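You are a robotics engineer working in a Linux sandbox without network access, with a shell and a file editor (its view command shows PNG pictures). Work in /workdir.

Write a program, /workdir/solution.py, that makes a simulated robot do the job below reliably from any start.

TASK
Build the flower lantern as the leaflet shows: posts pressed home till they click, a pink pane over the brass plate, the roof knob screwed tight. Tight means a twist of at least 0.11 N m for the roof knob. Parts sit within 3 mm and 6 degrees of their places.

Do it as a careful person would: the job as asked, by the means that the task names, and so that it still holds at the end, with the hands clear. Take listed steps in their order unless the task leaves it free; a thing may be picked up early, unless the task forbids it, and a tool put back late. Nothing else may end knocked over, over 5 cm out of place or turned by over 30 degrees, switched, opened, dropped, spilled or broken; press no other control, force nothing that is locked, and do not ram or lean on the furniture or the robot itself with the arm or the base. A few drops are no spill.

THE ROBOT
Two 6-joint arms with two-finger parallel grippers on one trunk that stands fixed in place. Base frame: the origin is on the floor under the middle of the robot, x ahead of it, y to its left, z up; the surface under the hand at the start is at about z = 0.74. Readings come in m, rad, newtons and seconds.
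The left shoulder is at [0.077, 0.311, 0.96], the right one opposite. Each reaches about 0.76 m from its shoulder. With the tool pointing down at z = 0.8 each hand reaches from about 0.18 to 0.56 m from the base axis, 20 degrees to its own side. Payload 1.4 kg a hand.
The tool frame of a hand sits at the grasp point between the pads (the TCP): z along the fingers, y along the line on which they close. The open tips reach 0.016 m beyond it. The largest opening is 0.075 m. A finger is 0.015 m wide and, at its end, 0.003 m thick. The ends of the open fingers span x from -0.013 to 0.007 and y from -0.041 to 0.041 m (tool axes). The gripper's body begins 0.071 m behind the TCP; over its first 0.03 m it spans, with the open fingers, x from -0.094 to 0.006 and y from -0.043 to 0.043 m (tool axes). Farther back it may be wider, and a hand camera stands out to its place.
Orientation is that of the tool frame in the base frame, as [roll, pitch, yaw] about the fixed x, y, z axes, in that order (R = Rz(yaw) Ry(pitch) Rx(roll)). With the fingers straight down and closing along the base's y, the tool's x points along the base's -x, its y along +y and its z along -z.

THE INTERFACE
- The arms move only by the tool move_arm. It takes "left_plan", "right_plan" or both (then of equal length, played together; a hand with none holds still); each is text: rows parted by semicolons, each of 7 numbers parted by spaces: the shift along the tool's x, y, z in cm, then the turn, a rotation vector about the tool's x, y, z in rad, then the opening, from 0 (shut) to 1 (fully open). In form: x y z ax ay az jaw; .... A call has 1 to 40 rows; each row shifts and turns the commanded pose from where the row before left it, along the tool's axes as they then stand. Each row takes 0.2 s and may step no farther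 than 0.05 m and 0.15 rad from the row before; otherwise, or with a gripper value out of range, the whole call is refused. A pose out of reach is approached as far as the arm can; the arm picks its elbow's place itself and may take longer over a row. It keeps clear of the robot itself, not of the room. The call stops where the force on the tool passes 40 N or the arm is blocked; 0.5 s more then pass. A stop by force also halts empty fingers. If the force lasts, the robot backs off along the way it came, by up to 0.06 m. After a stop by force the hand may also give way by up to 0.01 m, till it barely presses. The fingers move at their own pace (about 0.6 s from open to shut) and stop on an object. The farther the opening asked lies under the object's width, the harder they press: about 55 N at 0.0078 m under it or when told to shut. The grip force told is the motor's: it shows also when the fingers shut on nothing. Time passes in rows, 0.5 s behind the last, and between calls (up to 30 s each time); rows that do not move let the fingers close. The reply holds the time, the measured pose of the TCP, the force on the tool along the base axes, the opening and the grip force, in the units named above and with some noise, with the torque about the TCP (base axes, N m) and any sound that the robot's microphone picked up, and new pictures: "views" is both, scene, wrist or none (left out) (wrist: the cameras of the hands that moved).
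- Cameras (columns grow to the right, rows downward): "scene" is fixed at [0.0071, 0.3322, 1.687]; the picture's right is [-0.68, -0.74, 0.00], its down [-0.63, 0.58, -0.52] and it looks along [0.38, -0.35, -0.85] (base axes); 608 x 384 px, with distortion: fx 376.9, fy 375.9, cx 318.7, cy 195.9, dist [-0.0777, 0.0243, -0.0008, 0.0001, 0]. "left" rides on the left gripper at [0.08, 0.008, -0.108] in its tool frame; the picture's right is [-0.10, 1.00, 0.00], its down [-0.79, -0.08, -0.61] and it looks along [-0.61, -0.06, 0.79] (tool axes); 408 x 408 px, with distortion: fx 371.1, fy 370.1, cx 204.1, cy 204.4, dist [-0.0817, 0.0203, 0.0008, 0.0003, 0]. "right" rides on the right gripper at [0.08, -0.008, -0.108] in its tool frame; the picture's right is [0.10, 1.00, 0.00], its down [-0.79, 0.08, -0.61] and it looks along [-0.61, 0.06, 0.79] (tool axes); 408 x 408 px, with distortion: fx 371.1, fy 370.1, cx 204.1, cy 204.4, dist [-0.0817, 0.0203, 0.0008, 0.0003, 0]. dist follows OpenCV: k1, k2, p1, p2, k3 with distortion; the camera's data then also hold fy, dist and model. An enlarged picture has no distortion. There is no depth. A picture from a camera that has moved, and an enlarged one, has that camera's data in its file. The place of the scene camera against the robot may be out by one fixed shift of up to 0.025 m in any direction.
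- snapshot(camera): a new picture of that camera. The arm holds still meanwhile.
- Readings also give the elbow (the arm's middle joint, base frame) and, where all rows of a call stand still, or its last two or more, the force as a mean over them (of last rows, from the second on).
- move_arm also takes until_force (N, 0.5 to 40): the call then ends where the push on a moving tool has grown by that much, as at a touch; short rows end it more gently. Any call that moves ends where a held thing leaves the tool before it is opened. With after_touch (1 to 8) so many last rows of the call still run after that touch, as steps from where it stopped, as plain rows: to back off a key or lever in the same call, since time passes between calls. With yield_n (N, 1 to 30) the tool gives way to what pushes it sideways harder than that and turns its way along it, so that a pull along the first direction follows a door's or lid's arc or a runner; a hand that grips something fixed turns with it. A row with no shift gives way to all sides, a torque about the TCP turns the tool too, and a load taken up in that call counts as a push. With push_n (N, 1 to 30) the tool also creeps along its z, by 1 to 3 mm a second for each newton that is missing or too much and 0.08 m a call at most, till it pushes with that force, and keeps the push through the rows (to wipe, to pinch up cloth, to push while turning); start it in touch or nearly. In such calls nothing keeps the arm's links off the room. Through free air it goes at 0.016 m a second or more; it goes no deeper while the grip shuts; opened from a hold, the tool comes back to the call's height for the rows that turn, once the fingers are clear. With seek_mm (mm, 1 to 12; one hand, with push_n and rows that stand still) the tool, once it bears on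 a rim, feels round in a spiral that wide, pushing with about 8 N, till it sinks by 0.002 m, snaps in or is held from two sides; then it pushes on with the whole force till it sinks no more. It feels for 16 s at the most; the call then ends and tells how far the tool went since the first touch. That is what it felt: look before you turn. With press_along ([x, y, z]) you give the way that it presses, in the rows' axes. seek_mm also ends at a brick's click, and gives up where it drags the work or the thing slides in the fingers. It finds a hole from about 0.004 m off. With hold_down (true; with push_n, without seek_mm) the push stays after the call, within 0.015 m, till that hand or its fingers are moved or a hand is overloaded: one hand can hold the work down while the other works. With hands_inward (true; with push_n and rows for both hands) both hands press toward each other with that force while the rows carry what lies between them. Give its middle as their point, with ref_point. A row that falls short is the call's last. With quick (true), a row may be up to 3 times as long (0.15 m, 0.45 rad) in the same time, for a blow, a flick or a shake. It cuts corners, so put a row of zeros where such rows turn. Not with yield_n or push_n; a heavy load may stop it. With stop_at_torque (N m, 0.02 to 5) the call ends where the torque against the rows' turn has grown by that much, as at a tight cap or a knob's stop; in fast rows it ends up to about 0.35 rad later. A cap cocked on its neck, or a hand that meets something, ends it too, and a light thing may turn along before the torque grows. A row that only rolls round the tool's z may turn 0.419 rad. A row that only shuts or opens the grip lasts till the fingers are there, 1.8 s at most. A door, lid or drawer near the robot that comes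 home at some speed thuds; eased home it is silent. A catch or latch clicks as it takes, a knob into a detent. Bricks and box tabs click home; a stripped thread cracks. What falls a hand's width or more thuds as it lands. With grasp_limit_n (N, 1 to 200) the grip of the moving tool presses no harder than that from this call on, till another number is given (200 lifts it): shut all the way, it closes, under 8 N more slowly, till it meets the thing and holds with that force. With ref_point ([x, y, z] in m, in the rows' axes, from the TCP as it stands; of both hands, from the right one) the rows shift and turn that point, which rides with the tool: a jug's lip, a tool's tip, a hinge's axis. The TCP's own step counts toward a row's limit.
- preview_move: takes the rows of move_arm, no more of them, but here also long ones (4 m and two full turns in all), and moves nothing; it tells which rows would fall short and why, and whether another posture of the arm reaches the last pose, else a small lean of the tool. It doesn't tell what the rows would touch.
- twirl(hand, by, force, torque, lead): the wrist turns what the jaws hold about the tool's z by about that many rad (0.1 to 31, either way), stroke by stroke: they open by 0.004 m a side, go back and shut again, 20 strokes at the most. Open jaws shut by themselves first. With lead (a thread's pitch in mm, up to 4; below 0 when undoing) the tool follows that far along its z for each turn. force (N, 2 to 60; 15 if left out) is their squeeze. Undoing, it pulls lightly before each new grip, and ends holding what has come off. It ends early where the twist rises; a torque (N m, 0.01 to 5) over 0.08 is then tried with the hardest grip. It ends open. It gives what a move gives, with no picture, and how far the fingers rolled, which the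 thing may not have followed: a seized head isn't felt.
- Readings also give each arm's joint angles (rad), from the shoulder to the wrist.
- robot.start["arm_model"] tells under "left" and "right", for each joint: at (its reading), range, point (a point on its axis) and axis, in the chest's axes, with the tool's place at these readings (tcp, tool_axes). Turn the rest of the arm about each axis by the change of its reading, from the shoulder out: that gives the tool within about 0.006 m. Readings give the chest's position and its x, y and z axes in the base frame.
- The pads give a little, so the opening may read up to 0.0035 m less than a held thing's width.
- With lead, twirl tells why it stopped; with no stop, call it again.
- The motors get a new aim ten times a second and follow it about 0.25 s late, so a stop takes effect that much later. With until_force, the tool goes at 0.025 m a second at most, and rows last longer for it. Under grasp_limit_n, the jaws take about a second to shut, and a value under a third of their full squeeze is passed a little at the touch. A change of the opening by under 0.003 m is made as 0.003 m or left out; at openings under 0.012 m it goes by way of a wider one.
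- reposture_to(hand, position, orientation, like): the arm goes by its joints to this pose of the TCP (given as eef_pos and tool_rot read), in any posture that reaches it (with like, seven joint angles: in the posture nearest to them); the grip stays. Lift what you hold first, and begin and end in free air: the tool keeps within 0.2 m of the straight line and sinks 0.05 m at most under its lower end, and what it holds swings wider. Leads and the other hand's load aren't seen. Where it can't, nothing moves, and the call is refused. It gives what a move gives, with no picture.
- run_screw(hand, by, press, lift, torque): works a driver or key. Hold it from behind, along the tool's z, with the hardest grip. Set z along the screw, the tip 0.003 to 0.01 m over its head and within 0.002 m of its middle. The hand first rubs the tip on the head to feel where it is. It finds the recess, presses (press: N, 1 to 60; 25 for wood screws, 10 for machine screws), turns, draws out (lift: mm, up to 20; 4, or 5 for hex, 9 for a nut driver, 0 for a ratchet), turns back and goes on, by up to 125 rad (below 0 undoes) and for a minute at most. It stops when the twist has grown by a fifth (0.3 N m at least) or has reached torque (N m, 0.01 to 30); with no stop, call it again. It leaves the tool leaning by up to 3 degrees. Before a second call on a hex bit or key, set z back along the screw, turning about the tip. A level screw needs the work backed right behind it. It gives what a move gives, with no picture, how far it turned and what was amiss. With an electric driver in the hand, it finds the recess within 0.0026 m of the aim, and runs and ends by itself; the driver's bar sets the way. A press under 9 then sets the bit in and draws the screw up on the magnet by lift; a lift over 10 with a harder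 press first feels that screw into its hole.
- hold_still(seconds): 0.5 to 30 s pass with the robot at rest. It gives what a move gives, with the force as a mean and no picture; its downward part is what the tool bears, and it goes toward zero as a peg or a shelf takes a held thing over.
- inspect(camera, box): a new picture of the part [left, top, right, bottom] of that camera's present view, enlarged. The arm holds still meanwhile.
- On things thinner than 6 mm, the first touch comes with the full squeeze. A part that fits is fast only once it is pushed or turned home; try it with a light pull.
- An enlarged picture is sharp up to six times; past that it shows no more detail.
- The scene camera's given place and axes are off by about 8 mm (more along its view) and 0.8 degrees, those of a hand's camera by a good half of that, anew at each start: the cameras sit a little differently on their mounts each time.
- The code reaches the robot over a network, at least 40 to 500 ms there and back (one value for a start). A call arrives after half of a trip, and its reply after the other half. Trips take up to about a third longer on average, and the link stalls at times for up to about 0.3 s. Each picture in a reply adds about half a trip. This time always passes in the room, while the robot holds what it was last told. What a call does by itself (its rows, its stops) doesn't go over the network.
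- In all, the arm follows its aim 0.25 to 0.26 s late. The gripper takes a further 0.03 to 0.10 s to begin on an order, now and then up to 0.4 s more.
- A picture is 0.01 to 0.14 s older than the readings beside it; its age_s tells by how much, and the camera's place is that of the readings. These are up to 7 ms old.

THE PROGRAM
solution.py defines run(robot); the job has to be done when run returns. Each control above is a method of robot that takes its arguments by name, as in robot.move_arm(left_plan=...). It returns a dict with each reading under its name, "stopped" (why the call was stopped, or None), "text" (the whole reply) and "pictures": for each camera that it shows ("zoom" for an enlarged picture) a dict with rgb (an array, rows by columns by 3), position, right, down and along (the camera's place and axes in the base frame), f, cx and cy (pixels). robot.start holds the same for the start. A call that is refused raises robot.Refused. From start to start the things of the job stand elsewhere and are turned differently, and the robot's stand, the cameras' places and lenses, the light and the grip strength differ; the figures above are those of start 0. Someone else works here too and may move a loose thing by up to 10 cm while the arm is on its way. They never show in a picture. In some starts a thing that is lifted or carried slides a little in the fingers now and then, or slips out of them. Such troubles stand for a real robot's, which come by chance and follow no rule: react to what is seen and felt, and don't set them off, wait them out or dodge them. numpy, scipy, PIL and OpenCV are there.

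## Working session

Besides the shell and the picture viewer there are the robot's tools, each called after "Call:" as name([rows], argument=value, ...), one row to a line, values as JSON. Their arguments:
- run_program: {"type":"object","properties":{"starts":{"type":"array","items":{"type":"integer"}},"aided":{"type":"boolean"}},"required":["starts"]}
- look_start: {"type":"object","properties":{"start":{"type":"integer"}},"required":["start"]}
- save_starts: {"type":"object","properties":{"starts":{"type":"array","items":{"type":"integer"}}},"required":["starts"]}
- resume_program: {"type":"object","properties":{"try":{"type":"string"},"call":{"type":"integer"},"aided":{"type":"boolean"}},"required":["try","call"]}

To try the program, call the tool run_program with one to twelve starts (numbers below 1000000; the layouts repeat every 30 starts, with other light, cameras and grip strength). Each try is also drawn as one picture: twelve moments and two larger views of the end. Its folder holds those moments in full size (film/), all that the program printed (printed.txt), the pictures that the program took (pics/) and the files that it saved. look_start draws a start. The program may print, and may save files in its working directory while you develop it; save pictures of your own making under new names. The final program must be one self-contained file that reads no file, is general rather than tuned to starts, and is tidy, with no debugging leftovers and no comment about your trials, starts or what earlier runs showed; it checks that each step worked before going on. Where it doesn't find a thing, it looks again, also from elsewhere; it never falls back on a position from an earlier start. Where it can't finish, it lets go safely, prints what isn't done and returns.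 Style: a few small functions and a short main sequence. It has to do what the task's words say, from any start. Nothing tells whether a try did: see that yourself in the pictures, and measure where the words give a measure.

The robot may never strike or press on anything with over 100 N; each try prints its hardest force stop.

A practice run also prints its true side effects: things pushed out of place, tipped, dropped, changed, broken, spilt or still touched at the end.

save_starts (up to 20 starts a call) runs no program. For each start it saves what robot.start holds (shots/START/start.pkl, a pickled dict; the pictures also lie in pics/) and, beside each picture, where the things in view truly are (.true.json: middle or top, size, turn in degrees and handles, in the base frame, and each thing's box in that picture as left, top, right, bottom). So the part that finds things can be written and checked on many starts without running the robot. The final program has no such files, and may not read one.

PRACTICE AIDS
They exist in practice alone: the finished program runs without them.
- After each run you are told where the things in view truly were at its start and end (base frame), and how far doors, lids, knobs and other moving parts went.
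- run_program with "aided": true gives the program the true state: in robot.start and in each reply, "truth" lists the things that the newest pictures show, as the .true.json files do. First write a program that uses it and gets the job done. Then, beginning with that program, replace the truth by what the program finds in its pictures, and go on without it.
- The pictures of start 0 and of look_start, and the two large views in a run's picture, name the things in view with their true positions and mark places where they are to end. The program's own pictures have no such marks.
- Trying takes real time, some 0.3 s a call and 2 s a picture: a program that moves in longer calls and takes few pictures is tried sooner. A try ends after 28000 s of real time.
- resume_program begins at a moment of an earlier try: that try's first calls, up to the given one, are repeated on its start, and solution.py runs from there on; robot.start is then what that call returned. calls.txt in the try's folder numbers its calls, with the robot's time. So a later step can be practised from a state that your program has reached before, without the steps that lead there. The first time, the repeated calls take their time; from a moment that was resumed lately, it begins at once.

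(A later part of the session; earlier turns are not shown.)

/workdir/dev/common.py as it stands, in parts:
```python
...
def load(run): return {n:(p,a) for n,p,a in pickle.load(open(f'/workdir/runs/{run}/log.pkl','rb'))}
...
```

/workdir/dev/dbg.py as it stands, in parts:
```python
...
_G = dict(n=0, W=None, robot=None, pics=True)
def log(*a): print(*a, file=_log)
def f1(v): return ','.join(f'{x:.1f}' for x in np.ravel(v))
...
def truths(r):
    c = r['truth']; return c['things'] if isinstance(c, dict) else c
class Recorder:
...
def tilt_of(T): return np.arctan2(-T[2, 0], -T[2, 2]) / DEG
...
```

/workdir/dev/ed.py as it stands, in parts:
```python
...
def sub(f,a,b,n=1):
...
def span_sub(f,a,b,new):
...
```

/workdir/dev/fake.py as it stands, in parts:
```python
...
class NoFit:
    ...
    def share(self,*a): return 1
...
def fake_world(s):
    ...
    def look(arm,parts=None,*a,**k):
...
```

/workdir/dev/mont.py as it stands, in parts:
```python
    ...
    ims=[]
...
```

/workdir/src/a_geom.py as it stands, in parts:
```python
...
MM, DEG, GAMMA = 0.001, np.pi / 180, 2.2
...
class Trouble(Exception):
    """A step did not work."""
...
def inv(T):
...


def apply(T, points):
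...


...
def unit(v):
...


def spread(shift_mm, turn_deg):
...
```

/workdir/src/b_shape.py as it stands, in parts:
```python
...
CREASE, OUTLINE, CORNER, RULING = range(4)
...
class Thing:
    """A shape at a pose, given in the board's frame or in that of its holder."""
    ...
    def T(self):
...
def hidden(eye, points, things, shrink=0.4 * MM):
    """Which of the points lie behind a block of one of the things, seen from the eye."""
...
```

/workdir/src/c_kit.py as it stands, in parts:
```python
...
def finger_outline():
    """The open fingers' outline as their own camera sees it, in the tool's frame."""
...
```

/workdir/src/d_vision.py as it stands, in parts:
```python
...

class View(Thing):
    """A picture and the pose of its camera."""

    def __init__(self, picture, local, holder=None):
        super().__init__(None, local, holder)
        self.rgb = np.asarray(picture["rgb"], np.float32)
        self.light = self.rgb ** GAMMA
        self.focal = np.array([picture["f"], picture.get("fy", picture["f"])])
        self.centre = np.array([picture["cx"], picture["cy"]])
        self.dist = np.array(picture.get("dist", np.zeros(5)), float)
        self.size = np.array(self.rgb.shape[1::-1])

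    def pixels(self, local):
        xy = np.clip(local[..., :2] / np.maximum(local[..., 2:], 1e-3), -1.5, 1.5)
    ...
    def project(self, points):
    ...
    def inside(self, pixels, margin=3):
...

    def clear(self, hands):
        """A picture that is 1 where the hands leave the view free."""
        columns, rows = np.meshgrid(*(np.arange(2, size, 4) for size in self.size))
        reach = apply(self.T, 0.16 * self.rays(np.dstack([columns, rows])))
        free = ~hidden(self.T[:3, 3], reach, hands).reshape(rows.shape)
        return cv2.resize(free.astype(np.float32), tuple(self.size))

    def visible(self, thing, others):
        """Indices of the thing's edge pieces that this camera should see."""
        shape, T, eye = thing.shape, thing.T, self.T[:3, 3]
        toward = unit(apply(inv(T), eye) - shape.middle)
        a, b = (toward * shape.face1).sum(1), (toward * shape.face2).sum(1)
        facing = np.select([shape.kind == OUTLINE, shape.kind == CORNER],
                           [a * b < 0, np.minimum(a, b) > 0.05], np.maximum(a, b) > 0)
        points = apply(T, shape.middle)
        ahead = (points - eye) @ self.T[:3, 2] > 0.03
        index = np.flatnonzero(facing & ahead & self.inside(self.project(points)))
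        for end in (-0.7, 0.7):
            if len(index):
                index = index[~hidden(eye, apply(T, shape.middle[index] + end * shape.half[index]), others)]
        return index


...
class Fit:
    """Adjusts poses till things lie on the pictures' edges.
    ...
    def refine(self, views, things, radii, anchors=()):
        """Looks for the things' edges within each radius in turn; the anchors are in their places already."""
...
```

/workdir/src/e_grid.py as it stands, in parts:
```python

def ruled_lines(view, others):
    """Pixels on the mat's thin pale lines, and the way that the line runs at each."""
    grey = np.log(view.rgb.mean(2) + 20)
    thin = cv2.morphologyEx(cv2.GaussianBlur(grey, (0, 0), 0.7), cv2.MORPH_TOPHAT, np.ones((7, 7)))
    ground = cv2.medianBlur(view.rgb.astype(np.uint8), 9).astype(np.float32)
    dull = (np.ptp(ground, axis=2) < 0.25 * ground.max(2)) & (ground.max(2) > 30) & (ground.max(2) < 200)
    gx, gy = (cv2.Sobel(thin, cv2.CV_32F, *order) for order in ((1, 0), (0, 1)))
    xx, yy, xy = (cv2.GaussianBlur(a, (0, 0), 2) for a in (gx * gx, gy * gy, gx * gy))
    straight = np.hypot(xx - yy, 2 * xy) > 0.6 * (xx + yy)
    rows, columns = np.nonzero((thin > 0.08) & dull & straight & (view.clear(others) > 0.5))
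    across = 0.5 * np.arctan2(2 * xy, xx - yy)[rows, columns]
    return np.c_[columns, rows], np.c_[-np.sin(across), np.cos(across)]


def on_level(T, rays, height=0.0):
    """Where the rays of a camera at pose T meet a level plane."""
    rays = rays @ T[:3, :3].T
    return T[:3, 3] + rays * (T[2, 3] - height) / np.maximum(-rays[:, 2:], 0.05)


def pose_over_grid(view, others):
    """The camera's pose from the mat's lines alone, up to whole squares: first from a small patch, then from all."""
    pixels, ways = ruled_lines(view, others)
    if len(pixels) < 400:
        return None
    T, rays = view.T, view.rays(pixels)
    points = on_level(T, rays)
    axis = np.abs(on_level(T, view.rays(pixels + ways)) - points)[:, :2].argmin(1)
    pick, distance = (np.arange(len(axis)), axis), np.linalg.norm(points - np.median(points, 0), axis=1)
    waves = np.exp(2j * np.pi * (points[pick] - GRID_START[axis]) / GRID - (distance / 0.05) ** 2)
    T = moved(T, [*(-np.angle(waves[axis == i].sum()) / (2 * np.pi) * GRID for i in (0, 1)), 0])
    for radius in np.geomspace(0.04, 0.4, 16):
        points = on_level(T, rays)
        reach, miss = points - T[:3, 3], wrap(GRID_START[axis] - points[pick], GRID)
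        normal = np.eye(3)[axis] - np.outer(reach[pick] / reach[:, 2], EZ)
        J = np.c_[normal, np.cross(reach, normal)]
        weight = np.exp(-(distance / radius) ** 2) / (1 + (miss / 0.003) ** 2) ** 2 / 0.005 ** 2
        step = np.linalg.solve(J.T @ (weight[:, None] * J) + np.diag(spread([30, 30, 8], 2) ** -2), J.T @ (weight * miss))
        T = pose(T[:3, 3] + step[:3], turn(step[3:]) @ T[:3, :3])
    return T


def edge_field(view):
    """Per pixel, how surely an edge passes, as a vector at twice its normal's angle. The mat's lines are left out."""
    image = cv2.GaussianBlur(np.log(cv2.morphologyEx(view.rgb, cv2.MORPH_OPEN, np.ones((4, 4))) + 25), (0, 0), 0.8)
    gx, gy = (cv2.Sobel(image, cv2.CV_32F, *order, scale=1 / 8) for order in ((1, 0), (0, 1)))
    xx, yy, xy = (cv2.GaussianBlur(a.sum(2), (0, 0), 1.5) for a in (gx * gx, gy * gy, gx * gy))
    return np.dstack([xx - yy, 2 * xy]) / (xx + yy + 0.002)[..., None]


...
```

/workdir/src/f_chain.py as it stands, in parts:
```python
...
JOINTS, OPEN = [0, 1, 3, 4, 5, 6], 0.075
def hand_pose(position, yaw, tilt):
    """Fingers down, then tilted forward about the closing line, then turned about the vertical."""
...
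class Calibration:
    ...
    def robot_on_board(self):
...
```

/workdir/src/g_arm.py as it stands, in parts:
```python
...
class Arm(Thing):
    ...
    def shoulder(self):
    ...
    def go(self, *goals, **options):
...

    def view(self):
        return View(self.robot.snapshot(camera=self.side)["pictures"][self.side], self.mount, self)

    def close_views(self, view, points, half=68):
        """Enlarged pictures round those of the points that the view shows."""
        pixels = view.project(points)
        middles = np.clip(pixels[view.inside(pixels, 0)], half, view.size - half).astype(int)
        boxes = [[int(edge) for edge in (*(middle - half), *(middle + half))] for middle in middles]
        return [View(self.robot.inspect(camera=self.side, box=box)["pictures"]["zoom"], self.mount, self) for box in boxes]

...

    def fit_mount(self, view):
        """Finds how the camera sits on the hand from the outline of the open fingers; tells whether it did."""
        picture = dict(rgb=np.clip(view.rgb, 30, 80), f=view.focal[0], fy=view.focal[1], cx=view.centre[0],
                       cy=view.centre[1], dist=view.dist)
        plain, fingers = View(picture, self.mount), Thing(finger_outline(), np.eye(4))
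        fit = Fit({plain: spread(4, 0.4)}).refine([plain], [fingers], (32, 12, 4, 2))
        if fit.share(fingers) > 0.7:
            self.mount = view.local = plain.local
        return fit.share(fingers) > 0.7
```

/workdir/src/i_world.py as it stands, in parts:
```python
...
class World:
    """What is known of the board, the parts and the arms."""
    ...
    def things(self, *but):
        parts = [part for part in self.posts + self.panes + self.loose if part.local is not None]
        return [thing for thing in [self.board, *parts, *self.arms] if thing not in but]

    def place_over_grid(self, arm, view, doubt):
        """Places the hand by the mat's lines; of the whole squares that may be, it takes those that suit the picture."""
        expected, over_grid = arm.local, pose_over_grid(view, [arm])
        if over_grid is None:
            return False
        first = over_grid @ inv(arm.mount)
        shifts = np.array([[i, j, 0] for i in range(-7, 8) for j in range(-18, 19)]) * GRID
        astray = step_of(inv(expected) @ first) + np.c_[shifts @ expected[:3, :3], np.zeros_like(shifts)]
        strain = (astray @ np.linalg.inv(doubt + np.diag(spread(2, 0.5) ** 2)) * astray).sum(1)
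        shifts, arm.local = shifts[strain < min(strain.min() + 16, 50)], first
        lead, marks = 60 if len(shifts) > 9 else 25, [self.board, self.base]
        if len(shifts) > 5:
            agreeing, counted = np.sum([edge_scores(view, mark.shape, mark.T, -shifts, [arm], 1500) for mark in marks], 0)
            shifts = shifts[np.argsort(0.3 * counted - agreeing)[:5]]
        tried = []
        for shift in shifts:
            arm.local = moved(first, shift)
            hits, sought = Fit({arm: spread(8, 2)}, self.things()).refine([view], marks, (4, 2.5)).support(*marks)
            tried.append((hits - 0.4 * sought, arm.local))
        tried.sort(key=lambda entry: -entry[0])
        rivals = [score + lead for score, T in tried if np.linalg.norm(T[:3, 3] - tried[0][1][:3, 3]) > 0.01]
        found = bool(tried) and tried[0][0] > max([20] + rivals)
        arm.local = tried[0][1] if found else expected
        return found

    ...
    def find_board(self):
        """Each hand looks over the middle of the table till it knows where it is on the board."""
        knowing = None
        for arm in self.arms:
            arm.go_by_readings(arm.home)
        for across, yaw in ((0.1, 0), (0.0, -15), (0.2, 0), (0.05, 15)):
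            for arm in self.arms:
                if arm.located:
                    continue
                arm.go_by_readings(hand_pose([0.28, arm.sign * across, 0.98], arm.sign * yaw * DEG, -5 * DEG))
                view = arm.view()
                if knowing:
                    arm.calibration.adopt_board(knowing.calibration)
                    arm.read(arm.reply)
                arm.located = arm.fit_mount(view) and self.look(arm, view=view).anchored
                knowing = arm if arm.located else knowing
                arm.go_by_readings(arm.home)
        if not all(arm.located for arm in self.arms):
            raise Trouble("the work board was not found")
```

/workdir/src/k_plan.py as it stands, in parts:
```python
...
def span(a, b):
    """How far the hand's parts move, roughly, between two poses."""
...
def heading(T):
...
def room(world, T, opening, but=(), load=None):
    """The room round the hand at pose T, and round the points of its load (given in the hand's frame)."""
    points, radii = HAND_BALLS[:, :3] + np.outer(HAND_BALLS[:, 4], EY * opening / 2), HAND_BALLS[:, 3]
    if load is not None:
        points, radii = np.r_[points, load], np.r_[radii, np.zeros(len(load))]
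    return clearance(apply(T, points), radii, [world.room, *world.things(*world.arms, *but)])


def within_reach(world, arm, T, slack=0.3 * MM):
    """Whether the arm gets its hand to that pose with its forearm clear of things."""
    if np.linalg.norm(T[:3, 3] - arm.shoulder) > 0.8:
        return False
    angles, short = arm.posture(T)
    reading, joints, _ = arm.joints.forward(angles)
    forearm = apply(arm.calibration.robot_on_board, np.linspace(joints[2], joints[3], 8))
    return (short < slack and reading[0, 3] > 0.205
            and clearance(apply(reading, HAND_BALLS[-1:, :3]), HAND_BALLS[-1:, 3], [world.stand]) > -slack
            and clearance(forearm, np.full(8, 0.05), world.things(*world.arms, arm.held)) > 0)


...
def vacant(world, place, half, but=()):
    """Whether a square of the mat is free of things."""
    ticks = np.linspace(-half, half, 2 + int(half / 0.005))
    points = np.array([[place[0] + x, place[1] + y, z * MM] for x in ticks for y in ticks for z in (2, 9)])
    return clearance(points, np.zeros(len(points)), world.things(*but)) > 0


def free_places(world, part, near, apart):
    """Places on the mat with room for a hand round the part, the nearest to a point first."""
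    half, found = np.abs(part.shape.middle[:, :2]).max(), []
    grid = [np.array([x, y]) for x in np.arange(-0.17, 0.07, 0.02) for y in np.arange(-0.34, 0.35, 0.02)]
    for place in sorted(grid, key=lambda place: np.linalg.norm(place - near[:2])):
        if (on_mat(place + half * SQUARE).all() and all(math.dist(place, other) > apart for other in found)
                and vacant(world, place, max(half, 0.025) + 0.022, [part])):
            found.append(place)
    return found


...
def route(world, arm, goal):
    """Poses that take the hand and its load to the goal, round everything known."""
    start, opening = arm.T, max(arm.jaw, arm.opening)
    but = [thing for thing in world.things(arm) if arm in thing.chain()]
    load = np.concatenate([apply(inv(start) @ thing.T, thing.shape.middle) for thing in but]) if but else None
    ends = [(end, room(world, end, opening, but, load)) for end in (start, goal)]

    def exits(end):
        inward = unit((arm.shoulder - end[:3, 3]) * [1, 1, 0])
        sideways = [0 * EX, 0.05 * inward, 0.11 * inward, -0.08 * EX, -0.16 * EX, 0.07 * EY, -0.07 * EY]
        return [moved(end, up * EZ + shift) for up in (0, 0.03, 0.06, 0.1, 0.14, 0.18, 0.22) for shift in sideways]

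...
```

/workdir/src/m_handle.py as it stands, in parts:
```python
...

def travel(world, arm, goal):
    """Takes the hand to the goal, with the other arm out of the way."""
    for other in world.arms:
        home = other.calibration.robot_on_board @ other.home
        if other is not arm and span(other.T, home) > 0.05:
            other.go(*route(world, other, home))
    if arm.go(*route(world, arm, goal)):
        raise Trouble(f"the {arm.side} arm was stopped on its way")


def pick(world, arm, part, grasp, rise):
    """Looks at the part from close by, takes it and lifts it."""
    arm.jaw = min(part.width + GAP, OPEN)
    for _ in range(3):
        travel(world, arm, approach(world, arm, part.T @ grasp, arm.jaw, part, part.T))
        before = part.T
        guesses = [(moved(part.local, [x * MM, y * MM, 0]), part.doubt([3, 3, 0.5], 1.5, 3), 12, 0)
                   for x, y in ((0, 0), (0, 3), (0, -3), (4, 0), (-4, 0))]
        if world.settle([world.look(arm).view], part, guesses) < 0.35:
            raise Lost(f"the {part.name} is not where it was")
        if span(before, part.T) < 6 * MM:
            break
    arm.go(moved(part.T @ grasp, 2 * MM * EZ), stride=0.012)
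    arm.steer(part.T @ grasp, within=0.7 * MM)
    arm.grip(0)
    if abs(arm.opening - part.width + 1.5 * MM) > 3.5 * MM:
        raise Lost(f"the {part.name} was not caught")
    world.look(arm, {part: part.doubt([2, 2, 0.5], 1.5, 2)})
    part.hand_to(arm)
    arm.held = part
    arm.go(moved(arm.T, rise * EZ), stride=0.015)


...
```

```bash
cd /workdir/dev; python3 - <<'EOF'
from ed import *
# views carry their own hand
sub('d_vision.py','''    """A picture and the pose of its camera."""

    def __init__(self, picture, local, holder=None):
        super().__init__(None, local, holder)
''','''    """A picture and the pose of its camera, which rides on a hand."""

    def __init__(self, picture, local, holder=None):
        super().__init__(None, local, holder)
        self.hand = [Thing(holder.shape, inv(local), self)] if holder else []
''')
span_sub('d_vision.py','    def clear(self','    def visible','''    def clear(self, things=()):
        """A picture that is 1 where neither the hand nor the things hide the level of the mat."""
        columns, rows = np.meshgrid(*(np.arange(2, size, 4) for size in self.size))
        ground = on_level(self.T, self.rays(np.dstack([columns, rows])), 1 * MM)
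        free = ~hidden(self.T[:3, 3], ground, [*self.hand, *things]).reshape(rows.shape)
        return cv2.resize(free.astype(np.float32), tuple(self.size))

''')
sub('d_vision.py','''        for end in (-0.7, 0.7):
            if len(index):
                index = index[~hidden(eye, apply(T, shape.middle[index] + end * shape.half[index]), others)]''','''        for end in (-0.7, 0.7):
            ends = apply(T, shape.middle[index] + end * shape.half[index])
            index = index[~hidden(eye, ends, [*self.hand, *others])] if len(index) else index''')
sub('e_grid.py','''def on_level(T, rays, height=0.0):
    """Where the rays of a camera at pose T meet a level plane."""
    rays = rays @ T[:3, :3].T
    return T[:3, 3] + rays * (T[2, 3] - height) / np.maximum(-rays[:, 2:], 0.05)


''','')
sub('d_vision.py','class View(Thing):','''def on_level(T, rays, height=0.0):
    """Where the rays of a camera at pose T meet a level plane."""
    rays = rays @ T[:3, :3].T
    return T[:3, 3] + rays * (T[2, 3] - height) / np.maximum(-rays[:, 2:], 0.05)


class View(Thing):''')
sub('e_grid.py','def ruled_lines(view, others)','def ruled_lines(view)')
sub('e_grid.py','view.clear(others) > 0.5','view.clear() > 0.5')
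sub('e_grid.py','def pose_over_grid(view, others)','def pose_over_grid(view)')
sub('e_grid.py','ruled_lines(view, others)','ruled_lines(view)')
span_sub('e_grid.py','def edge_field',None,'''def edge_field(view, blur=1.5, things=()):
    """Per pixel, how surely an edge passes, as a vector at twice its normal's angle, and whether the view is free.

    The mat's lines are left out.
    """
    image = cv2.GaussianBlur(np.log(cv2.morphologyEx(view.rgb, cv2.MORPH_OPEN, np.ones((4, 4))) + 25), (0, 0), 0.8)
    gx, gy = (cv2.Sobel(image, cv2.CV_32F, *order, scale=1 / 8) for order in ((1, 0), (0, 1)))
    xx, yy, xy = (cv2.GaussianBlur(a.sum(2), (0, 0), blur) for a in (gx * gx, gy * gy, gx * gy))
    return np.dstack([(xx - yy) / (xx + yy + 0.002), 2 * xy / (xx + yy + 0.002), view.clear(things)])


def edge_scores(view, field, shape, T, shifts, most):
    """For the shape at pose T plus each shift: its pieces' summed agreement with the field, and their number."""
    index = np.flatnonzero(shape.kind != RULING)
    index = np.random.default_rng(0).permutation(index)[:most]
    points = apply(T, shape.middle[index]) + shifts[:, None]
    toward = view.T[:3, 3] - points
    a, b = ((toward * (face[index] @ T[:3, :3].T)).sum(2) for face in (shape.face1, shape.face2))
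    facing = np.select([shape.kind[index] == OUTLINE, shape.kind[index] == CORNER],
                       [a * b < 0, np.minimum(a, b) > 0], np.maximum(a, b) > 0)
    place, piece = np.nonzero(facing)
    pixels = view.project(points[place, piece])
    way = unit(view.project(points[place, piece] + shape.half[index[piece]] @ T[:3, :3].T) - pixels)
    values = field[tuple(np.clip(pixels.round().astype(int), 0, view.size - 1).T[::-1])]
    counted = view.inside(pixels) * values[:, 2]
    agreeing = values[:, 0] * (way[:, 1] ** 2 - way[:, 0] ** 2) - 2 * values[:, 1] * way[:, 0] * way[:, 1]
    return np.array([np.bincount(place, weights, len(shifts)) for weights in (counted * agreeing, counted)])
''')
sub('i_world.py','pose_over_grid(view, [arm])','pose_over_grid(view)')
sub('i_world.py','''            agreeing, counted = np.sum([edge_scores(view, mark.shape, mark.T, -shifts, [arm], 1500) for mark in marks], 0)''','''            field = edge_field(view)
            agreeing, counted = sum(edge_scores(view, field, mark.shape, mark.T, -shifts, 1500) for mark in marks)''')
sub('i_world.py','[self.board, *parts, *self.arms]','[self.board, *parts]')
sub('k_plan.py','world.things(*world.arms, *but)','world.things(*but)')
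sub('k_plan.py','world.things(*world.arms, arm.held)','world.things(arm.held)')
sub('k_plan.py','for thing in world.things(arm) if','for thing in world.things() if')
sub('k_plan.py','''vacant(world, place, max(half, 0.025) + 0.022, [part])''','''vacant(world, place, max(half + 0.01, 0.047), [part])''')
sub('k_plan.py','np.arange(-0.17, 0.07, 0.02) for y in np.arange(-0.34, 0.35, 0.02)','np.arange(-0.165, 0.07, 0.02) for y in np.arange(-0.34, 0.35, 0.01)')
span_sub('g_arm.py','    def view(self)','    def close_views','''    def picture(self):
        return self.robot.snapshot(camera=self.side)["pictures"][self.side]

    def view(self):
        return View(self.picture(), self.mount, self)

''')
span_sub('g_arm.py','    def fit_mount',None,'''    def fit_mount(self, picture):
        """Finds how the camera sits on the hand from the outline of the open fingers; tells whether it did."""
        view, fingers = View({**picture, "rgb": np.clip(picture["rgb"], 30, 80)}, self.mount), Thing(finger_outline(), np.eye(4))
        found = Fit({view: spread(4, 0.4)}).refine([view], [fingers], (32, 12, 4, 2)).share(fingers) > 0.7
        self.mount = view.local if found else self.mount
        return found
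''')
sub('i_world.py','''                view = arm.view()
''','''                picture = arm.picture()
''')
sub('i_world.py','arm.fit_mount(view) and self.look(arm, view=view).anchored','arm.fit_mount(picture) and self.look(arm, view=View(picture, arm.mount, arm)).anchored')
sub('m_handle.py','def travel(','def travel(') 
EOF
cat > ../src/l_find.py <<'EOF'


# ---------------------------------------------------------------- finding the parts

# Places from which to look: ahead of the robot, across the board, height, and the hand's tilt and heading.
LOOKOUTS = [(0.26, 0.09, 0.235, -6, 0), (0.26, 0.29, 0.235, -6, 0), (0.42, 0.29, 0.21, 5, 0), (0.42, 0.09, 0.21, 10, 0)]
MORE_LOOKOUTS = [(0.28, 0, 0.28, 0, 0), (0.26, 0.19, 0.2, -6, 0), (0.3, 0.4, 0.22, 0, 10), (0.47, 0.19, 0.17, 0, 0),
                 (0.47, 0.01, 0.17, 0, 0)]


def travel(world, arm, goal):
    """Takes the hand to the goal, with the other arm out of the way."""
    for other in world.arms:
        home = other.calibration.robot_on_board @ other.home
        if other is not arm and span(other.T, home) > 0.05:
            other.go(*route(world, other, home))
    if arm.go(*route(world, arm, goal)):
        raise Trouble(f"the {arm.side} arm was stopped on its way")


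def look_round(world, lookouts):
    """Pictures from those lookouts, on either side of the board, that a hand can get to."""
    views, behind = [], world.arms[0].calibration.robot_on_board[0, 3]
    for side in (1, -1):
        for ahead, across, height, tilt, yaw in lookouts:
            arm = min(world.arms, key=lambda arm: abs(arm.shoulder[1] - side * (across + 0.06)))
            poses = (hand_pose([behind + ahead, side * across, height + up], side * yaw * DEG, (tilt + more) * DEG)
                     for up in (0, 0.04) for more in range(0, 30, 5))
            goal = next((T for T in poses if within_reach(world, arm, T) and room(world, T, OPEN) > 0.02), None)
            with suppress(NoWay):
                if goal is not None:
                    arm.jaw = OPEN
                    travel(world, arm, goal)
                    view = world.look(arm).view
                    view.local, view.holder = view.T, None
                    views.append(view)
    return views
EOF
python3 - <<'EOF'
from ed import *
span_sub('m_handle.py','def travel(','def pick(','')
EOF
cat > x13.py <<'EOF'
def run(robot):
    robot = Recorder(robot); _G['pics'] = False
    W = World(robot); W.find_board(); views = look_round(W, LOOKOUTS); n = len(views); views += look_round(W, MORE_LOOKOUTS)
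    pics = [r for r in read_rec() if r[0] == 'snapshot'][-len(views):]
    pickle.dump(dict(n=n, rob=W.arms[0].calibration.robot_on_board, views=[(v.T, v.hand[0].local, list(r[2]['pictures'].values())[0]) for v, r in zip(views, pics)],
                     truth=[t for r in read_rec() if r[2].get('truth') for t in truths(r[2])]), open('survey.pkl', 'wb'))
def read_rec():
    out = []
    with open('rec.pkl', 'rb') as f:
        while True:
            try: out.append(pickle.load(f))
            except EOFError: return out
EOF
./build.py dbg.py x13.py; cat > t27.py <<'EOF'
from fake import *
for s in (2,25,23):
    W,R=fake_world(s)
    class V: T=np.eye(4)
    NoFit.view=V()
    _t=common.travel
    def tv(w,arm,g): print(arm.side[0],f1(g[:3,3]/MM),f1(tilt_of(g)),end=' | '); _t(w,arm,g)
    common.travel=tv; look_round(W,LOOKOUTS); print(); look_round(W,MORE_LOOKOUTS); print('\n'); common.travel=_t
EOF
python3 t27.py | sed 's/\.0//g'
```

```text
l -233,90,235 -6 | l -233,290,235 -6 | l -73,290,210 5 | l -73,90,210 10 | r -233,-90,235 -1 | r -233,-290,235 -6 | r -73,-290,210 5 | r -73,-90,210 15 | 
l -213,0,280 5 | l -233,190,200 -6 | l -193,400,220 -0 | l -23,190,170 -0 | l -23,10,170 5 | l -213,0,280 5 | r -233,-190,200 -6 | r -193,-400,220 -0 | r -23,-190,170 5 | l -23,-10,170 5 | 

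r -233,90,235 -6 | l -233,290,235 -6 | l -73,290,210 5 | r -73,90,210 10 | r -233,-90,235 -6 | r -233,-290,235 -6 | r -73,-290,210 5 | r -73,-90,210 10 | 
r -213,0,280 5 | l -233,190,200 -6 | l -193,400,220 -0 | l -23,190,170 20 | r -23,10,170 -0 | r -213,0,280 5 | r -233,-190,200 -6 | r -193,-400,220 -0 | r -23,-190,170 -0 | r -23,-10,170 -0 | 

l -233,90,235 -1 | l -233,290,235 -6 | l -73,290,210 5 | l -73,90,210 15 | r -233,-90,235 -6 | r -233,-290,235 -6 | r -73,-290,210 5 | r -73,-90,210 10 | 
r -213,0,280 5 | l -233,190,200 -6 | l -193,400,220 -0 | l -23,190,170 5 | r -23,10,170 5 | r -213,0,280 5 | r -233,-190,200 -6 | r -193,-400,220 -0 | r -23,-190,170 -0 | r -23,-10,170 5 | 
```

Call:
run_program(starts=[40,49,43,31,33,30,32,52,35,48], aided=true)

```text
start 40: the program crashed; ended at 36 s after 17 calls; force stops 0; side effects: none; picture: runs/033_start40/film.png
truly, at the start (base frame, m): candle cup middle [0.288, -0.077, 0.758], turned -70.0 degrees; battery candle middle [0.418, 0.143, 0.778], turned 136.0 degrees; flower pane middle [0.486, -0.252, 0.797], turned 0.0 degrees; flower pane middle [0.486, -0.312, 0.797], turned 0.0 degrees; flower pane middle [0.486, -0.432, 0.797], turned 0.0 degrees; flower pane middle [0.486, -0.372, 0.797], turned 0.0 degrees; top frame middle [0.304, 0.139, 0.753], turned 91.0 degrees; lantern roof middle [0.323, -0.273, 0.783], turned 143.0 degrees; lantern post middle [0.503, 0.23, 0.807], turned -90.0 degrees; lantern post middle [0.503, 0.17, 0.807], turned -90.0 degrees; lantern post middle [0.503, 0.11, 0.807], turned -90.0 degrees; lantern post middle [0.503, 0.05, 0.807], turned -90.0 degrees; roof knob middle [0.593, -0.188, 0.754], turned 170.0 degrees; work board middle [0.398,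 -0.1, 0.753], turned -90.0 degrees; lantern base middle [0.443, -0.1, 0.763], turned -90.0 degrees; lantern leaflet middle [0.713, -0.198, 0.873], turned -83.0 degrees
truly, at the end (base frame, m): candle cup middle [0.288, -0.077, 0.758], turned -70.0 degrees; battery candle middle [0.418, 0.143, 0.778], turned 136.0 degrees; flower pane middle [0.486, -0.252, 0.797], turned 0.0 degrees; flower pane middle [0.486, -0.312, 0.797], turned 0.0 degrees; flower pane middle [0.486, -0.432, 0.797], turned 0.0 degrees; flower pane middle [0.486, -0.372, 0.797], turned 0.0 degrees; top frame middle [0.304, 0.139, 0.753], turned 91.0 degrees; lantern roof middle [0.323, -0.273, 0.783], turned 143.0 degrees; lantern post middle [0.503, 0.23, 0.807], turned -90.0 degrees; lantern post middle [0.503, 0.17, 0.807], turned -90.0 degrees; lantern post middle [0.503, 0.11, 0.807], turned -90.0 degrees; lantern post middle [0.503, 0.05, 0.807], turned -90.0 degrees; work board middle [0.398, -0.1, 0.753], turned -90.0 degrees; lantern base middle [0.443, -0.1, 0.763], turned -90.0 degrees
Traceback (most recent call last):
  File "solution.py", line 1667, in run
    W = World(robot); W.find_board(); views = look_round(W, LOOKOUTS); n = len(views); views += look_round(W, MORE_LOOKOUTS)
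                      ~~~~~~~~~~~~^^
  File "solution.py", line 1012, in find_board
    raise Trouble("the work board was not found")
<run_path>.Trouble: the work board was not found

start 49: the program ran to its end; ended at 93 s after 47 calls; force stops 0; side effects: none; picture: runs/033_start49/film.png
truly, at the start (base frame, m): candle cup middle [0.465, 0.02, 0.758], turned 1.0 degrees; battery candle middle [0.513, 0.324, 0.758], turned -179.0 degrees; flower pane middle [0.536, -0.252, 0.797], turned 0.0 degrees; flower pane middle [0.536, -0.312, 0.797], turned 0.0 degrees; flower pane middle [0.536, -0.432, 0.797], turned 0.0 degrees; flower pane middle [0.536, -0.372, 0.797], turned 0.0 degrees; top frame middle [0.37, 0.263, 0.753], turned 176.0 degrees; lantern roof middle [0.372, -0.416, 0.783], turned -167.0 degrees; lantern post middle [0.553, 0.23, 0.807], turned -90.0 degrees; lantern post middle [0.553, 0.17, 0.807], turned -90.0 degrees; lantern post middle [0.553, 0.11, 0.807], turned -90.0 degrees; lantern post middle [0.553, 0.05, 0.807], turned -90.0 degrees; roof knob middle [0.363, -0.062, 0.762], turned 83.0 degrees; work board middle [0.448, -0.1, 0.753], turned -90.0 degrees; lantern base middle [0.493, -0.1, 0.763], turned -90.0 degrees; lantern leaflet middle [0.716, -0.14, 0.873], turned -92.0 degrees
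truly, at the end (base frame, m): candle cup middle [0.465, 0.02, 0.758], turned 1.0 degrees; battery candle middle [0.513, 0.324, 0.758], turned -179.0 degrees; flower pane middle [0.536, -0.252, 0.797], turned 0.0 degrees; flower pane middle [0.536, -0.312, 0.797], turned 0.0 degrees; flower pane middle [0.536, -0.432, 0.797], turned 0.0 degrees; flower pane middle [0.536, -0.372, 0.797], turned 0.0 degrees; top frame middle [0.37, 0.263, 0.753], turned 176.0 degrees; lantern roof middle [0.372, -0.416, 0.783], turned -167.0 degrees; lantern post middle [0.553, 0.23, 0.807], turned -90.0 degrees; lantern post middle [0.553, 0.17, 0.807], turned -90.0 degrees; lantern post middle [0.553, 0.11, 0.807], turned -90.0 degrees; lantern post middle [0.553, 0.05, 0.807], turned -90.0 degrees; roof knob middle [0.363, -0.062, 0.762], turned 83.0 degrees; lantern base middle [0.493, -0.1, 0.763], turned -90.0 degrees; work board middle [0.448, -0.1, 0.753], turned -90.0 degrees; lantern leaflet middle [0.716, -0.14, 0.873], turned -92.0 degrees

start 43: the program ran to its end; ended at 87 s after 51 calls; force stops 0; side effects: none; picture: runs/033_start43/film.png
truly, at the start (base frame, m): candle cup middle [0.279, -0.124, 0.754], turned 175.0 degrees; battery candle middle [0.468, -0.203, 0.778], turned -105.0 degrees; flower pane middle [0.536, -0.252, 0.797], turned 0.0 degrees; flower pane middle [0.536, -0.312, 0.797], turned 0.0 degrees; flower pane middle [0.536, -0.432, 0.797], turned 0.0 degrees; flower pane middle [0.536, -0.372, 0.797], turned 0.0 degrees; top frame middle [0.425, 0.224, 0.753], turned -13.0 degrees; lantern roof middle [0.396, -0.497, 0.781], turned -23.0 degrees; lantern post middle [0.553, 0.23, 0.807], turned -90.0 degrees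; lantern post middle [0.553, 0.17, 0.807], turned -90.0 degrees; lantern post middle [0.553, 0.11, 0.807], turned -90.0 degrees; lantern post middle [0.553, 0.05, 0.807], turned -90.0 degrees; roof knob middle [0.302, -0.036, 0.762], turned 49.0 degrees
truly, at the end (base frame, m): candle cup middle [0.279, -0.124, 0.754], turned 175.0 degrees; battery candle middle [0.468, -0.203, 0.778], turned -105.0 degrees; flower pane middle [0.536, -0.252, 0.797], turned 0.0 degrees; flower pane middle [0.536, -0.312, 0.797], turned 0.0 degrees; flower pane middle [0.536, -0.432, 0.797], turned 0.0 degrees; flower pane middle [0.536, -0.372, 0.797], turned 0.0 degrees; top frame middle [0.425, 0.224, 0.753], turned -13.0 degrees; lantern roof middle [0.396, -0.497, 0.781], turned -23.0 degrees; lantern post middle [0.553, 0.23, 0.807], turned -90.0 degrees; lantern post middle [0.553, 0.17, 0.807], turned -90.0 degrees; lantern post middle [0.553, 0.11, 0.807], turned -90.0 degrees; lantern post middle [0.553, 0.05, 0.807], turned -90.0 degrees; roof knob middle [0.302, -0.036, 0.762], turned 49.0 degrees; lantern base middle [0.493, -0.1, 0.763], turned -90.0 degrees; work board middle [0.448, -0.1, 0.753], turned -90.0 degrees; lantern leaflet middle [0.774, -0.126, 0.873], turned -83.0 degrees

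start 31: the program ran to its end; ended at 104 s after 50 calls; force stops 0; side effects: none; picture: runs/033_start31/film.png
truly, at the start (base frame, m): candle cup middle [0.607, -0.073, 0.756], turned -61.0 degrees; battery candle middle [0.328, -0.216, 0.778], turned -164.0 degrees; flower pane middle [0.536, -0.252, 0.797], turned 0.0 degrees; flower pane middle [0.536, -0.312, 0.797], turned 0.0 degrees; flower pane middle [0.536, -0.432, 0.797], turned 0.0 degrees; flower pane middle [0.536, -0.372, 0.797], turned 0.0 degrees; top frame middle [0.361, 0.099, 0.753], turned -159.0 degrees; lantern roof middle [0.368, -0.341, 0.783], turned -84.0 degrees; lantern post middle [0.553, 0.23, 0.807], turned -90.0 degrees; lantern post middle [0.553, 0.11, 0.807], turned -90.0 degrees; lantern post middle [0.553, 0.05, 0.807], turned -90.0 degrees; roof knob middle [0.313, -0.092, 0.762], turned -133.0 degrees; work board middle [0.448, -0.1, 0.753], turned -90.0 degrees; lantern base middle [0.493, -0.1, 0.763], turned -90.0 degrees; lantern leaflet middle [0.759, -0.18, 0.873], turned -93.0 degrees
truly, at the end (base frame, m): candle cup middle [0.607, -0.073, 0.756], turned -61.0 degrees; battery candle middle [0.328, -0.216, 0.778], turned -164.0 degrees; flower pane middle [0.536, -0.252, 0.797], turned 0.0 degrees; flower pane middle [0.536, -0.312, 0.797], turned 0.0 degrees; flower pane middle [0.536, -0.432, 0.797], turned 0.0 degrees; flower pane middle [0.536, -0.372, 0.797], turned 0.0 degrees; top frame middle [0.361, 0.099, 0.753], turned -159.0 degrees; lantern roof middle [0.368, -0.341, 0.783], turned -84.0 degrees; lantern post middle [0.553, 0.23, 0.807], turned -90.0 degrees; lantern post middle [0.553, 0.17, 0.807], turned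 -90.0 degrees; lantern post middle [0.553, 0.11, 0.807], turned -90.0 degrees; lantern post middle [0.553, 0.05, 0.807], turned -90.0 degrees; roof knob middle [0.313, -0.092, 0.762], turned -133.0 degrees; lantern base middle [0.493, -0.1, 0.763], turned -90.0 degrees; work board middle [0.448, -0.1, 0.753], turned -90.0 degrees; lantern leaflet middle [0.759, -0.18, 0.873], turned -93.0 degrees

start 33: the program ran to its end; ended at 80 s after 47 calls; force stops 0; side effects: none; picture: runs/033_start33/film.png
truly, at the start (base frame, m): candle cup middle [0.306, 0.11, 0.758], turned 66.0 degrees; battery candle middle [0.279, 0.191, 0.774], turned 122.0 degrees; flower pane middle [0.536, -0.202, 0.797], turned 0.0 degrees; flower pane middle [0.536, -0.262, 0.797], turned 0.0 degrees; flower pane middle [0.536, -0.382, 0.797], turned 0.0 degrees; flower pane middle [0.536, -0.322, 0.797], turned 0.0 degrees; top frame middle [0.441, 0.197, 0.753], turned -8.0 degrees; lantern roof middle [0.34, -0.39, 0.783], turned 116.0 degrees; lantern post middle [0.553, 0.28, 0.807], turned -90.0 degrees; lantern post middle [0.553, 0.22, 0.807], turned -90.0 degrees; lantern post middle [0.553, 0.16, 0.807], turned -90.0 degrees; lantern post middle [0.553, 0.1, 0.807], turned -90.0 degrees; roof knob middle [0.353, -0.245, 0.762], turned 142.0 degrees; lantern base middle [0.493, -0.05, 0.763], turned -90.0 degrees; work board middle [0.448, -0.05, 0.753], turned -90.0 degrees
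truly, at the end (base frame, m): candle cup middle [0.306, 0.11, 0.758], turned 66.0 degrees; battery candle middle [0.279, 0.191, 0.774], turned 122.0 degrees; flower pane middle [0.536, -0.202, 0.797], turned 0.0 degrees; flower pane middle [0.536, -0.262, 0.797], turned 0.0 degrees; flower pane middle [0.536, -0.382, 0.797], turned 0.0 degrees; flower pane middle [0.536, -0.322, 0.797], turned 0.0 degrees; top frame middle [0.441, 0.197, 0.753], turned -8.0 degrees; lantern roof middle [0.34, -0.39, 0.783], turned 116.0 degrees; lantern post middle [0.553, 0.28, 0.807], turned -90.0 degrees; lantern post middle [0.553, 0.22, 0.807], turned -90.0 degrees; lantern post middle [0.553, 0.16, 0.807], turned -90.0 degrees; lantern post middle [0.553, 0.1, 0.807], turned -90.0 degrees; roof knob middle [0.353, -0.245, 0.762], turned 142.0 degrees; lantern base middle [0.493, -0.05, 0.763], turned -90.0 degrees; work board middle [0.448, -0.05, 0.753], turned -90.0 degrees; lantern leaflet middle [0.766, -0.011, 0.873], turned -81.0 degrees

start 30: the program ran to its end; ended at 90 s after 50 calls; force stops 0; side effects: none; picture: runs/033_start30/film.png
truly, at the start (base frame, m): candle cup middle [0.41, 0.149, 0.758], turned -1.0 degrees; battery candle middle [0.332, -0.229, 0.778], turned -48.0 degrees; flower pane middle [0.536, -0.252, 0.797], turned 0.0 degrees; flower pane middle [0.536, -0.312, 0.797], turned 0.0 degrees; flower pane middle [0.536, -0.432, 0.797], turned 0.0 degrees; flower pane middle [0.536, -0.372, 0.797], turned 0.0 degrees; top frame middle [0.419, 0.28, 0.753], turned 48.0 degrees; lantern roof middle [0.338, -0.39, 0.783], turned -120.0 degrees; lantern post middle [0.553, 0.23, 0.807], turned -90.0 degrees;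 lantern post middle [0.553, 0.17, 0.807], turned -90.0 degrees; lantern post middle [0.553, 0.11, 0.807], turned -90.0 degrees; lantern post middle [0.553, 0.05, 0.807], turned -90.0 degrees; roof knob middle [0.627, -0.238, 0.754], turned -126.0 degrees
truly, at the end (base frame, m): battery candle middle [0.332, -0.229, 0.778], turned -48.0 degrees; flower pane middle [0.536, -0.252, 0.797], turned 0.0 degrees; flower pane middle [0.536, -0.312, 0.797], turned 0.0 degrees; flower pane middle [0.536, -0.432, 0.797], turned 0.0 degrees; flower pane middle [0.536, -0.372, 0.797], turned 0.0 degrees; top frame middle [0.419, 0.28, 0.753], turned 48.0 degrees; lantern roof middle [0.338, -0.39, 0.783], turned -120.0 degrees; lantern post middle [0.553, 0.23, 0.807], turned -90.0 degrees; lantern post middle [0.553, 0.17, 0.807], turned -90.0 degrees; lantern post middle [0.553, 0.11, 0.807], turned -90.0 degrees; lantern post middle [0.553, 0.05, 0.807], turned -90.0 degrees; roof knob middle [0.627, -0.238, 0.754], turned -126.0 degrees; lantern base middle [0.493, -0.1, 0.763], turned -90.0 degrees; work board middle [0.448, -0.1, 0.753], turned -90.0 degrees; lantern leaflet middle [0.782, -0.115, 0.873], turned -85.0 degrees

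start 32: the program ran to its end; ended at 91 s after 51 calls; force stops 0; side effects: none; picture: runs/033_start32/film.png
truly, at the start (base frame, m): candle cup middle [0.462, 0.228, 0.758], turned 154.0 degrees; battery candle middle [0.316, 0.151, 0.778], turned 46.0 degrees; flower pane middle [0.536, -0.052, 0.797], turned 0.0 degrees; flower pane middle [0.536, -0.112, 0.797], turned 0.0 degrees; flower pane middle [0.536, -0.232, 0.797], turned 0.0 degrees; top frame middle [0.439, 0.407, 0.753], turned -127.0 degrees; lantern roof middle [0.359, -0.249, 0.783], turned 128.0 degrees; lantern post middle [0.553, 0.43, 0.807], turned -90.0 degrees; lantern post middle [0.553, 0.37, 0.807], turned -90.0 degrees; lantern post middle [0.553, 0.31, 0.807], turned -90.0 degrees; lantern post middle [0.553, 0.25, 0.807], turned -90.0 degrees; roof knob middle [0.281, -0.096, 0.754], turned -101.0 degrees; lantern base middle [0.493, 0.1, 0.763], turned -90.0 degrees; work board middle [0.448, 0.1, 0.753], turned -90.0 degrees
truly, at the end (base frame, m): candle cup middle [0.462, 0.228, 0.758], turned 154.0 degrees; battery candle middle [0.316, 0.151, 0.778], turned 46.0 degrees; flower pane middle [0.536, -0.052, 0.797], turned 0.0 degrees; flower pane middle [0.536, -0.112, 0.797], turned 0.0 degrees; flower pane middle [0.536, -0.232, 0.797], turned 0.0 degrees; flower pane middle [0.536, -0.172, 0.797], turned 0.0 degrees; top frame middle [0.439, 0.407, 0.753], turned -127.0 degrees; lantern roof middle [0.359, -0.249, 0.783], turned 128.0 degrees; lantern post middle [0.553, 0.43, 0.807], turned -90.0 degrees; lantern post middle [0.553, 0.37, 0.807], turned -90.0 degrees; lantern post middle [0.553, 0.31, 0.807], turned -90.0 degrees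; lantern post middle [0.553, 0.25, 0.807], turned -90.0 degrees; lantern base middle [0.493, 0.1, 0.763], turned -90.0 degrees; work board middle [0.448, 0.1, 0.753], turned -90.0 degrees; lantern leaflet middle [0.765, 0.065, 0.873], turned -91.0 degrees

start 52: the program ran to its end; ended at 90 s after 50 calls; force stops 0; side effects: none; picture: runs/033_start52/film.png
truly, at the start (base frame, m): battery candle middle [0.404, 0.138, 0.778], turned 54.0 degrees; flower pane middle [0.536, -0.252, 0.797], turned 0.0 degrees; flower pane middle [0.536, -0.312, 0.797], turned 0.0 degrees; flower pane middle [0.536, -0.432, 0.797], turned 0.0 degrees; flower pane middle [0.536, -0.372, 0.797], turned 0.0 degrees; top frame middle [0.367, 0.271, 0.753], turned 1.0 degrees; lantern roof middle [0.341, -0.439, 0.783], turned 98.0 degrees; lantern post middle [0.553, 0.23, 0.807], turned -90.0 degrees; lantern post middle [0.553, 0.17, 0.807], turned -90.0 degrees; lantern post middle [0.553, 0.11, 0.807], turned -90.0 degrees; lantern post middle [0.553, 0.05, 0.807], turned -90.0 degrees; roof knob middle [0.615, -0.153, 0.754], turned 63.0 degrees
truly, at the end (base frame, m): candle cup middle [0.286, 0.102, 0.755], turned 60.0 degrees; battery candle middle [0.404, 0.138, 0.778], turned 54.0 degrees; flower pane middle [0.536, -0.252, 0.797], turned 0.0 degrees; flower pane middle [0.536, -0.312, 0.797], turned 0.0 degrees; flower pane middle [0.536, -0.432, 0.797], turned 0.0 degrees; flower pane middle [0.536, -0.372, 0.797], turned 0.0 degrees; top frame middle [0.367, 0.271, 0.753], turned 1.0 degrees; lantern roof middle [0.341, -0.439, 0.783], turned 98.0 degrees; lantern post middle [0.553, 0.23, 0.807], turned -90.0 degrees; lantern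 post middle [0.553, 0.17, 0.807], turned -90.0 degrees; lantern post middle [0.553, 0.11, 0.807], turned -90.0 degrees; lantern post middle [0.553, 0.05, 0.807], turned -90.0 degrees; roof knob middle [0.615, -0.153, 0.754], turned 63.0 degrees; lantern base middle [0.493, -0.1, 0.763], turned -90.0 degrees; work board middle [0.448, -0.1, 0.753], turned -90.0 degrees; lantern leaflet middle [0.772, -0.023, 0.873], turned -86.0 degrees

start 35: the program ran to its end; ended at 79 s after 47 calls; force stops 0; side effects: none; picture: runs/033_start35/film.png
truly, at the start (base frame, m): candle cup middle [0.398, 0.126, 0.758], turned -94.0 degrees; battery candle middle [0.34, -0.217, 0.778], turned -84.0 degrees; flower pane middle [0.536, -0.202, 0.797], turned 0.0 degrees; flower pane middle [0.536, -0.262, 0.797], turned 0.0 degrees; flower pane middle [0.536, -0.382, 0.797], turned 0.0 degrees; flower pane middle [0.536, -0.322, 0.797], turned 0.0 degrees; top frame middle [0.378, 0.281, 0.753], turned -37.0 degrees; lantern roof middle [0.363, -0.362, 0.783], turned 100.0 degrees; lantern post middle [0.553, 0.28, 0.807], turned -90.0 degrees; lantern post middle [0.553, 0.22, 0.807], turned -90.0 degrees; lantern post middle [0.553, 0.16, 0.807], turned -90.0 degrees; lantern post middle [0.553, 0.1, 0.807], turned -90.0 degrees; lantern base middle [0.493, -0.05, 0.763], turned -90.0 degrees; work board middle [0.448, -0.05, 0.753], turned -90.0 degrees
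truly, at the end (base frame, m): battery candle middle [0.34, -0.217, 0.778], turned -84.0 degrees; flower pane middle [0.536, -0.202, 0.797], turned 0.0 degrees; flower pane middle [0.536, -0.262, 0.797], turned 0.0 degrees; flower pane middle [0.536, -0.382, 0.797], turned 0.0 degrees; flower pane middle [0.536, -0.322, 0.797], turned 0.0 degrees; top frame middle [0.378, 0.281, 0.753], turned -37.0 degrees; lantern roof middle [0.363, -0.362, 0.783], turned 100.0 degrees; lantern post middle [0.553, 0.28, 0.807], turned -90.0 degrees; lantern post middle [0.553, 0.22, 0.807], turned -90.0 degrees; lantern post middle [0.553, 0.16, 0.807], turned -90.0 degrees; lantern post middle [0.553, 0.1, 0.807], turned -90.0 degrees; roof knob middle [0.613, -0.191, 0.754], turned 24.0 degrees; lantern base middle [0.493, -0.05, 0.763], turned -90.0 degrees; work board middle [0.448, -0.05, 0.753], turned -90.0 degrees; lantern leaflet middle [0.752, -0.108, 0.873], turned -91.0 degrees

start 48: the program ran to its end; ended at 104 s after 51 calls; force stops 0; side effects: none; picture: runs/033_start48/film.png
truly, at the start (base frame, m): candle cup middle [0.607, -0.212, 0.756], turned -153.0 degrees; battery candle middle [0.386, -0.211, 0.778], turned -77.0 degrees; flower pane middle [0.536, -0.352, 0.797], turned 0.0 degrees; flower pane middle [0.536, -0.412, 0.797], turned 0.0 degrees; flower pane middle [0.536, -0.532, 0.797], turned 0.0 degrees; flower pane middle [0.536, -0.472, 0.797], turned 0.0 degrees; top frame middle [0.381, 0.159, 0.753], turned -99.0 degrees; lantern roof middle [0.387, -0.528, 0.783], turned -91.0 degrees; lantern post middle [0.553, 0.07, 0.807], turned -90.0 degrees; lantern post middle [0.553, 0.01, 0.807], turned -90.0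 degrees; lantern post middle [0.553, -0.05, 0.807], turned -90.0 degrees; roof knob middle [0.367, -0.368, 0.762], turned 61.0 degrees; work board middle [0.448, -0.2, 0.753], turned -90.0 degrees; lantern base middle [0.493, -0.2, 0.763], turned -90.0 degrees
truly, at the end (base frame, m): candle cup middle [0.607, -0.212, 0.756], turned -153.0 degrees; battery candle middle [0.386, -0.211, 0.778], turned -77.0 degrees; flower pane middle [0.536, -0.352, 0.797], turned 0.0 degrees; flower pane middle [0.536, -0.412, 0.797], turned 0.0 degrees; flower pane middle [0.536, -0.532, 0.797], turned 0.0 degrees; flower pane middle [0.536, -0.472, 0.797], turned 0.0 degrees; top frame middle [0.381, 0.159, 0.753], turned -99.0 degrees; lantern roof middle [0.387, -0.528, 0.783], turned -91.0 degrees; lantern post middle [0.553, 0.13, 0.807], turned -90.0 degrees; lantern post middle [0.553, 0.07, 0.807], turned -90.0 degrees; lantern post middle [0.553, 0.01, 0.807], turned -90.0 degrees; lantern post middle [0.553, -0.05, 0.807], turned -90.0 degrees; roof knob middle [0.367, -0.368, 0.762], turned 61.0 degrees; lantern base middle [0.493, -0.2, 0.763], turned -90.0 degrees; work board middle [0.448, -0.2, 0.753], turned -90.0 degrees; lantern leaflet middle [0.758, -0.103, 0.873], turned -94.0 degrees
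```

```bash
cd /workdir/dev; ./lg 033_start40; for s in 49 43 31 33 30 32 52 35 48; do echo $s $(grep -c ADRIFT ../runs/033_start$s/log.txt) $(grep -c find_board ../runs/033_start$s/log.txt) $(grep -v '^  n0' ../runs/033_start$s/log.txt | cut -c1-200); done; python3 mont.py a 4 306 $(ls ../runs/033_start40/pics/*left.png ../runs/033_start40/pics/*right.png | head -8)
```

```text
  n0007 find_board r board 356/449  -28.3,105.4,-2.6,-1.5,-2.4,3.2
    c9 move_arm {} left hand out of reach, approached as far as the arm can: row 15 (row 15: joint 4 at its end (1 is at the shoulder); short by .01 m and .017 rad)
  n0013 find_board l board 0/0 ADRIFT 0,0,0,0,0,0
  n0016 find_board l board 0/0 ADRIFT 0,0,0,0,0,0
49 0 2
43 3 3 c9 move_arm {} left hand out of reach, approached as far as the arm can: row 15 (row 15: joint 4 at its end (1 is at the shoulder); short by 0.01 m and 0.017 rad)
31 1 3 c9 move_arm {} left hand out of reach, approached as far as the arm can: row 14 (row 14: joint 4 at its end (1 is at the shoulder); short by 0.011 m and 0.0 rad)
33 0 2
30 1 3 c9 move_arm {} left hand out of reach, approached as far as the arm can: row 15 (row 15: joint 4 at its end (1 is at the shoulder); short by 0.01 m and 0.017 rad)
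32 1 3 c9 move_arm {} right hand out of reach, approached as far as the arm can: row 15 (row 15: joint 4 at its end (1 is at the shoulder); short by 0.01 m and 0.0 rad)
52 1 3 c9 move_arm {} left hand out of reach, approached as far as the arm can: row 14 (row 14: joint 4 at its end (1 is at the shoulder); short by 0.011 m and 0.017 rad)
35 0 2
48 1 3 c9 move_arm {} left hand out of reach, approached as far as the arm can: row 15 (row 15: joint 4 at its end (1 is at the shoulder); short by 0.01 m and 0.017 rad)
```

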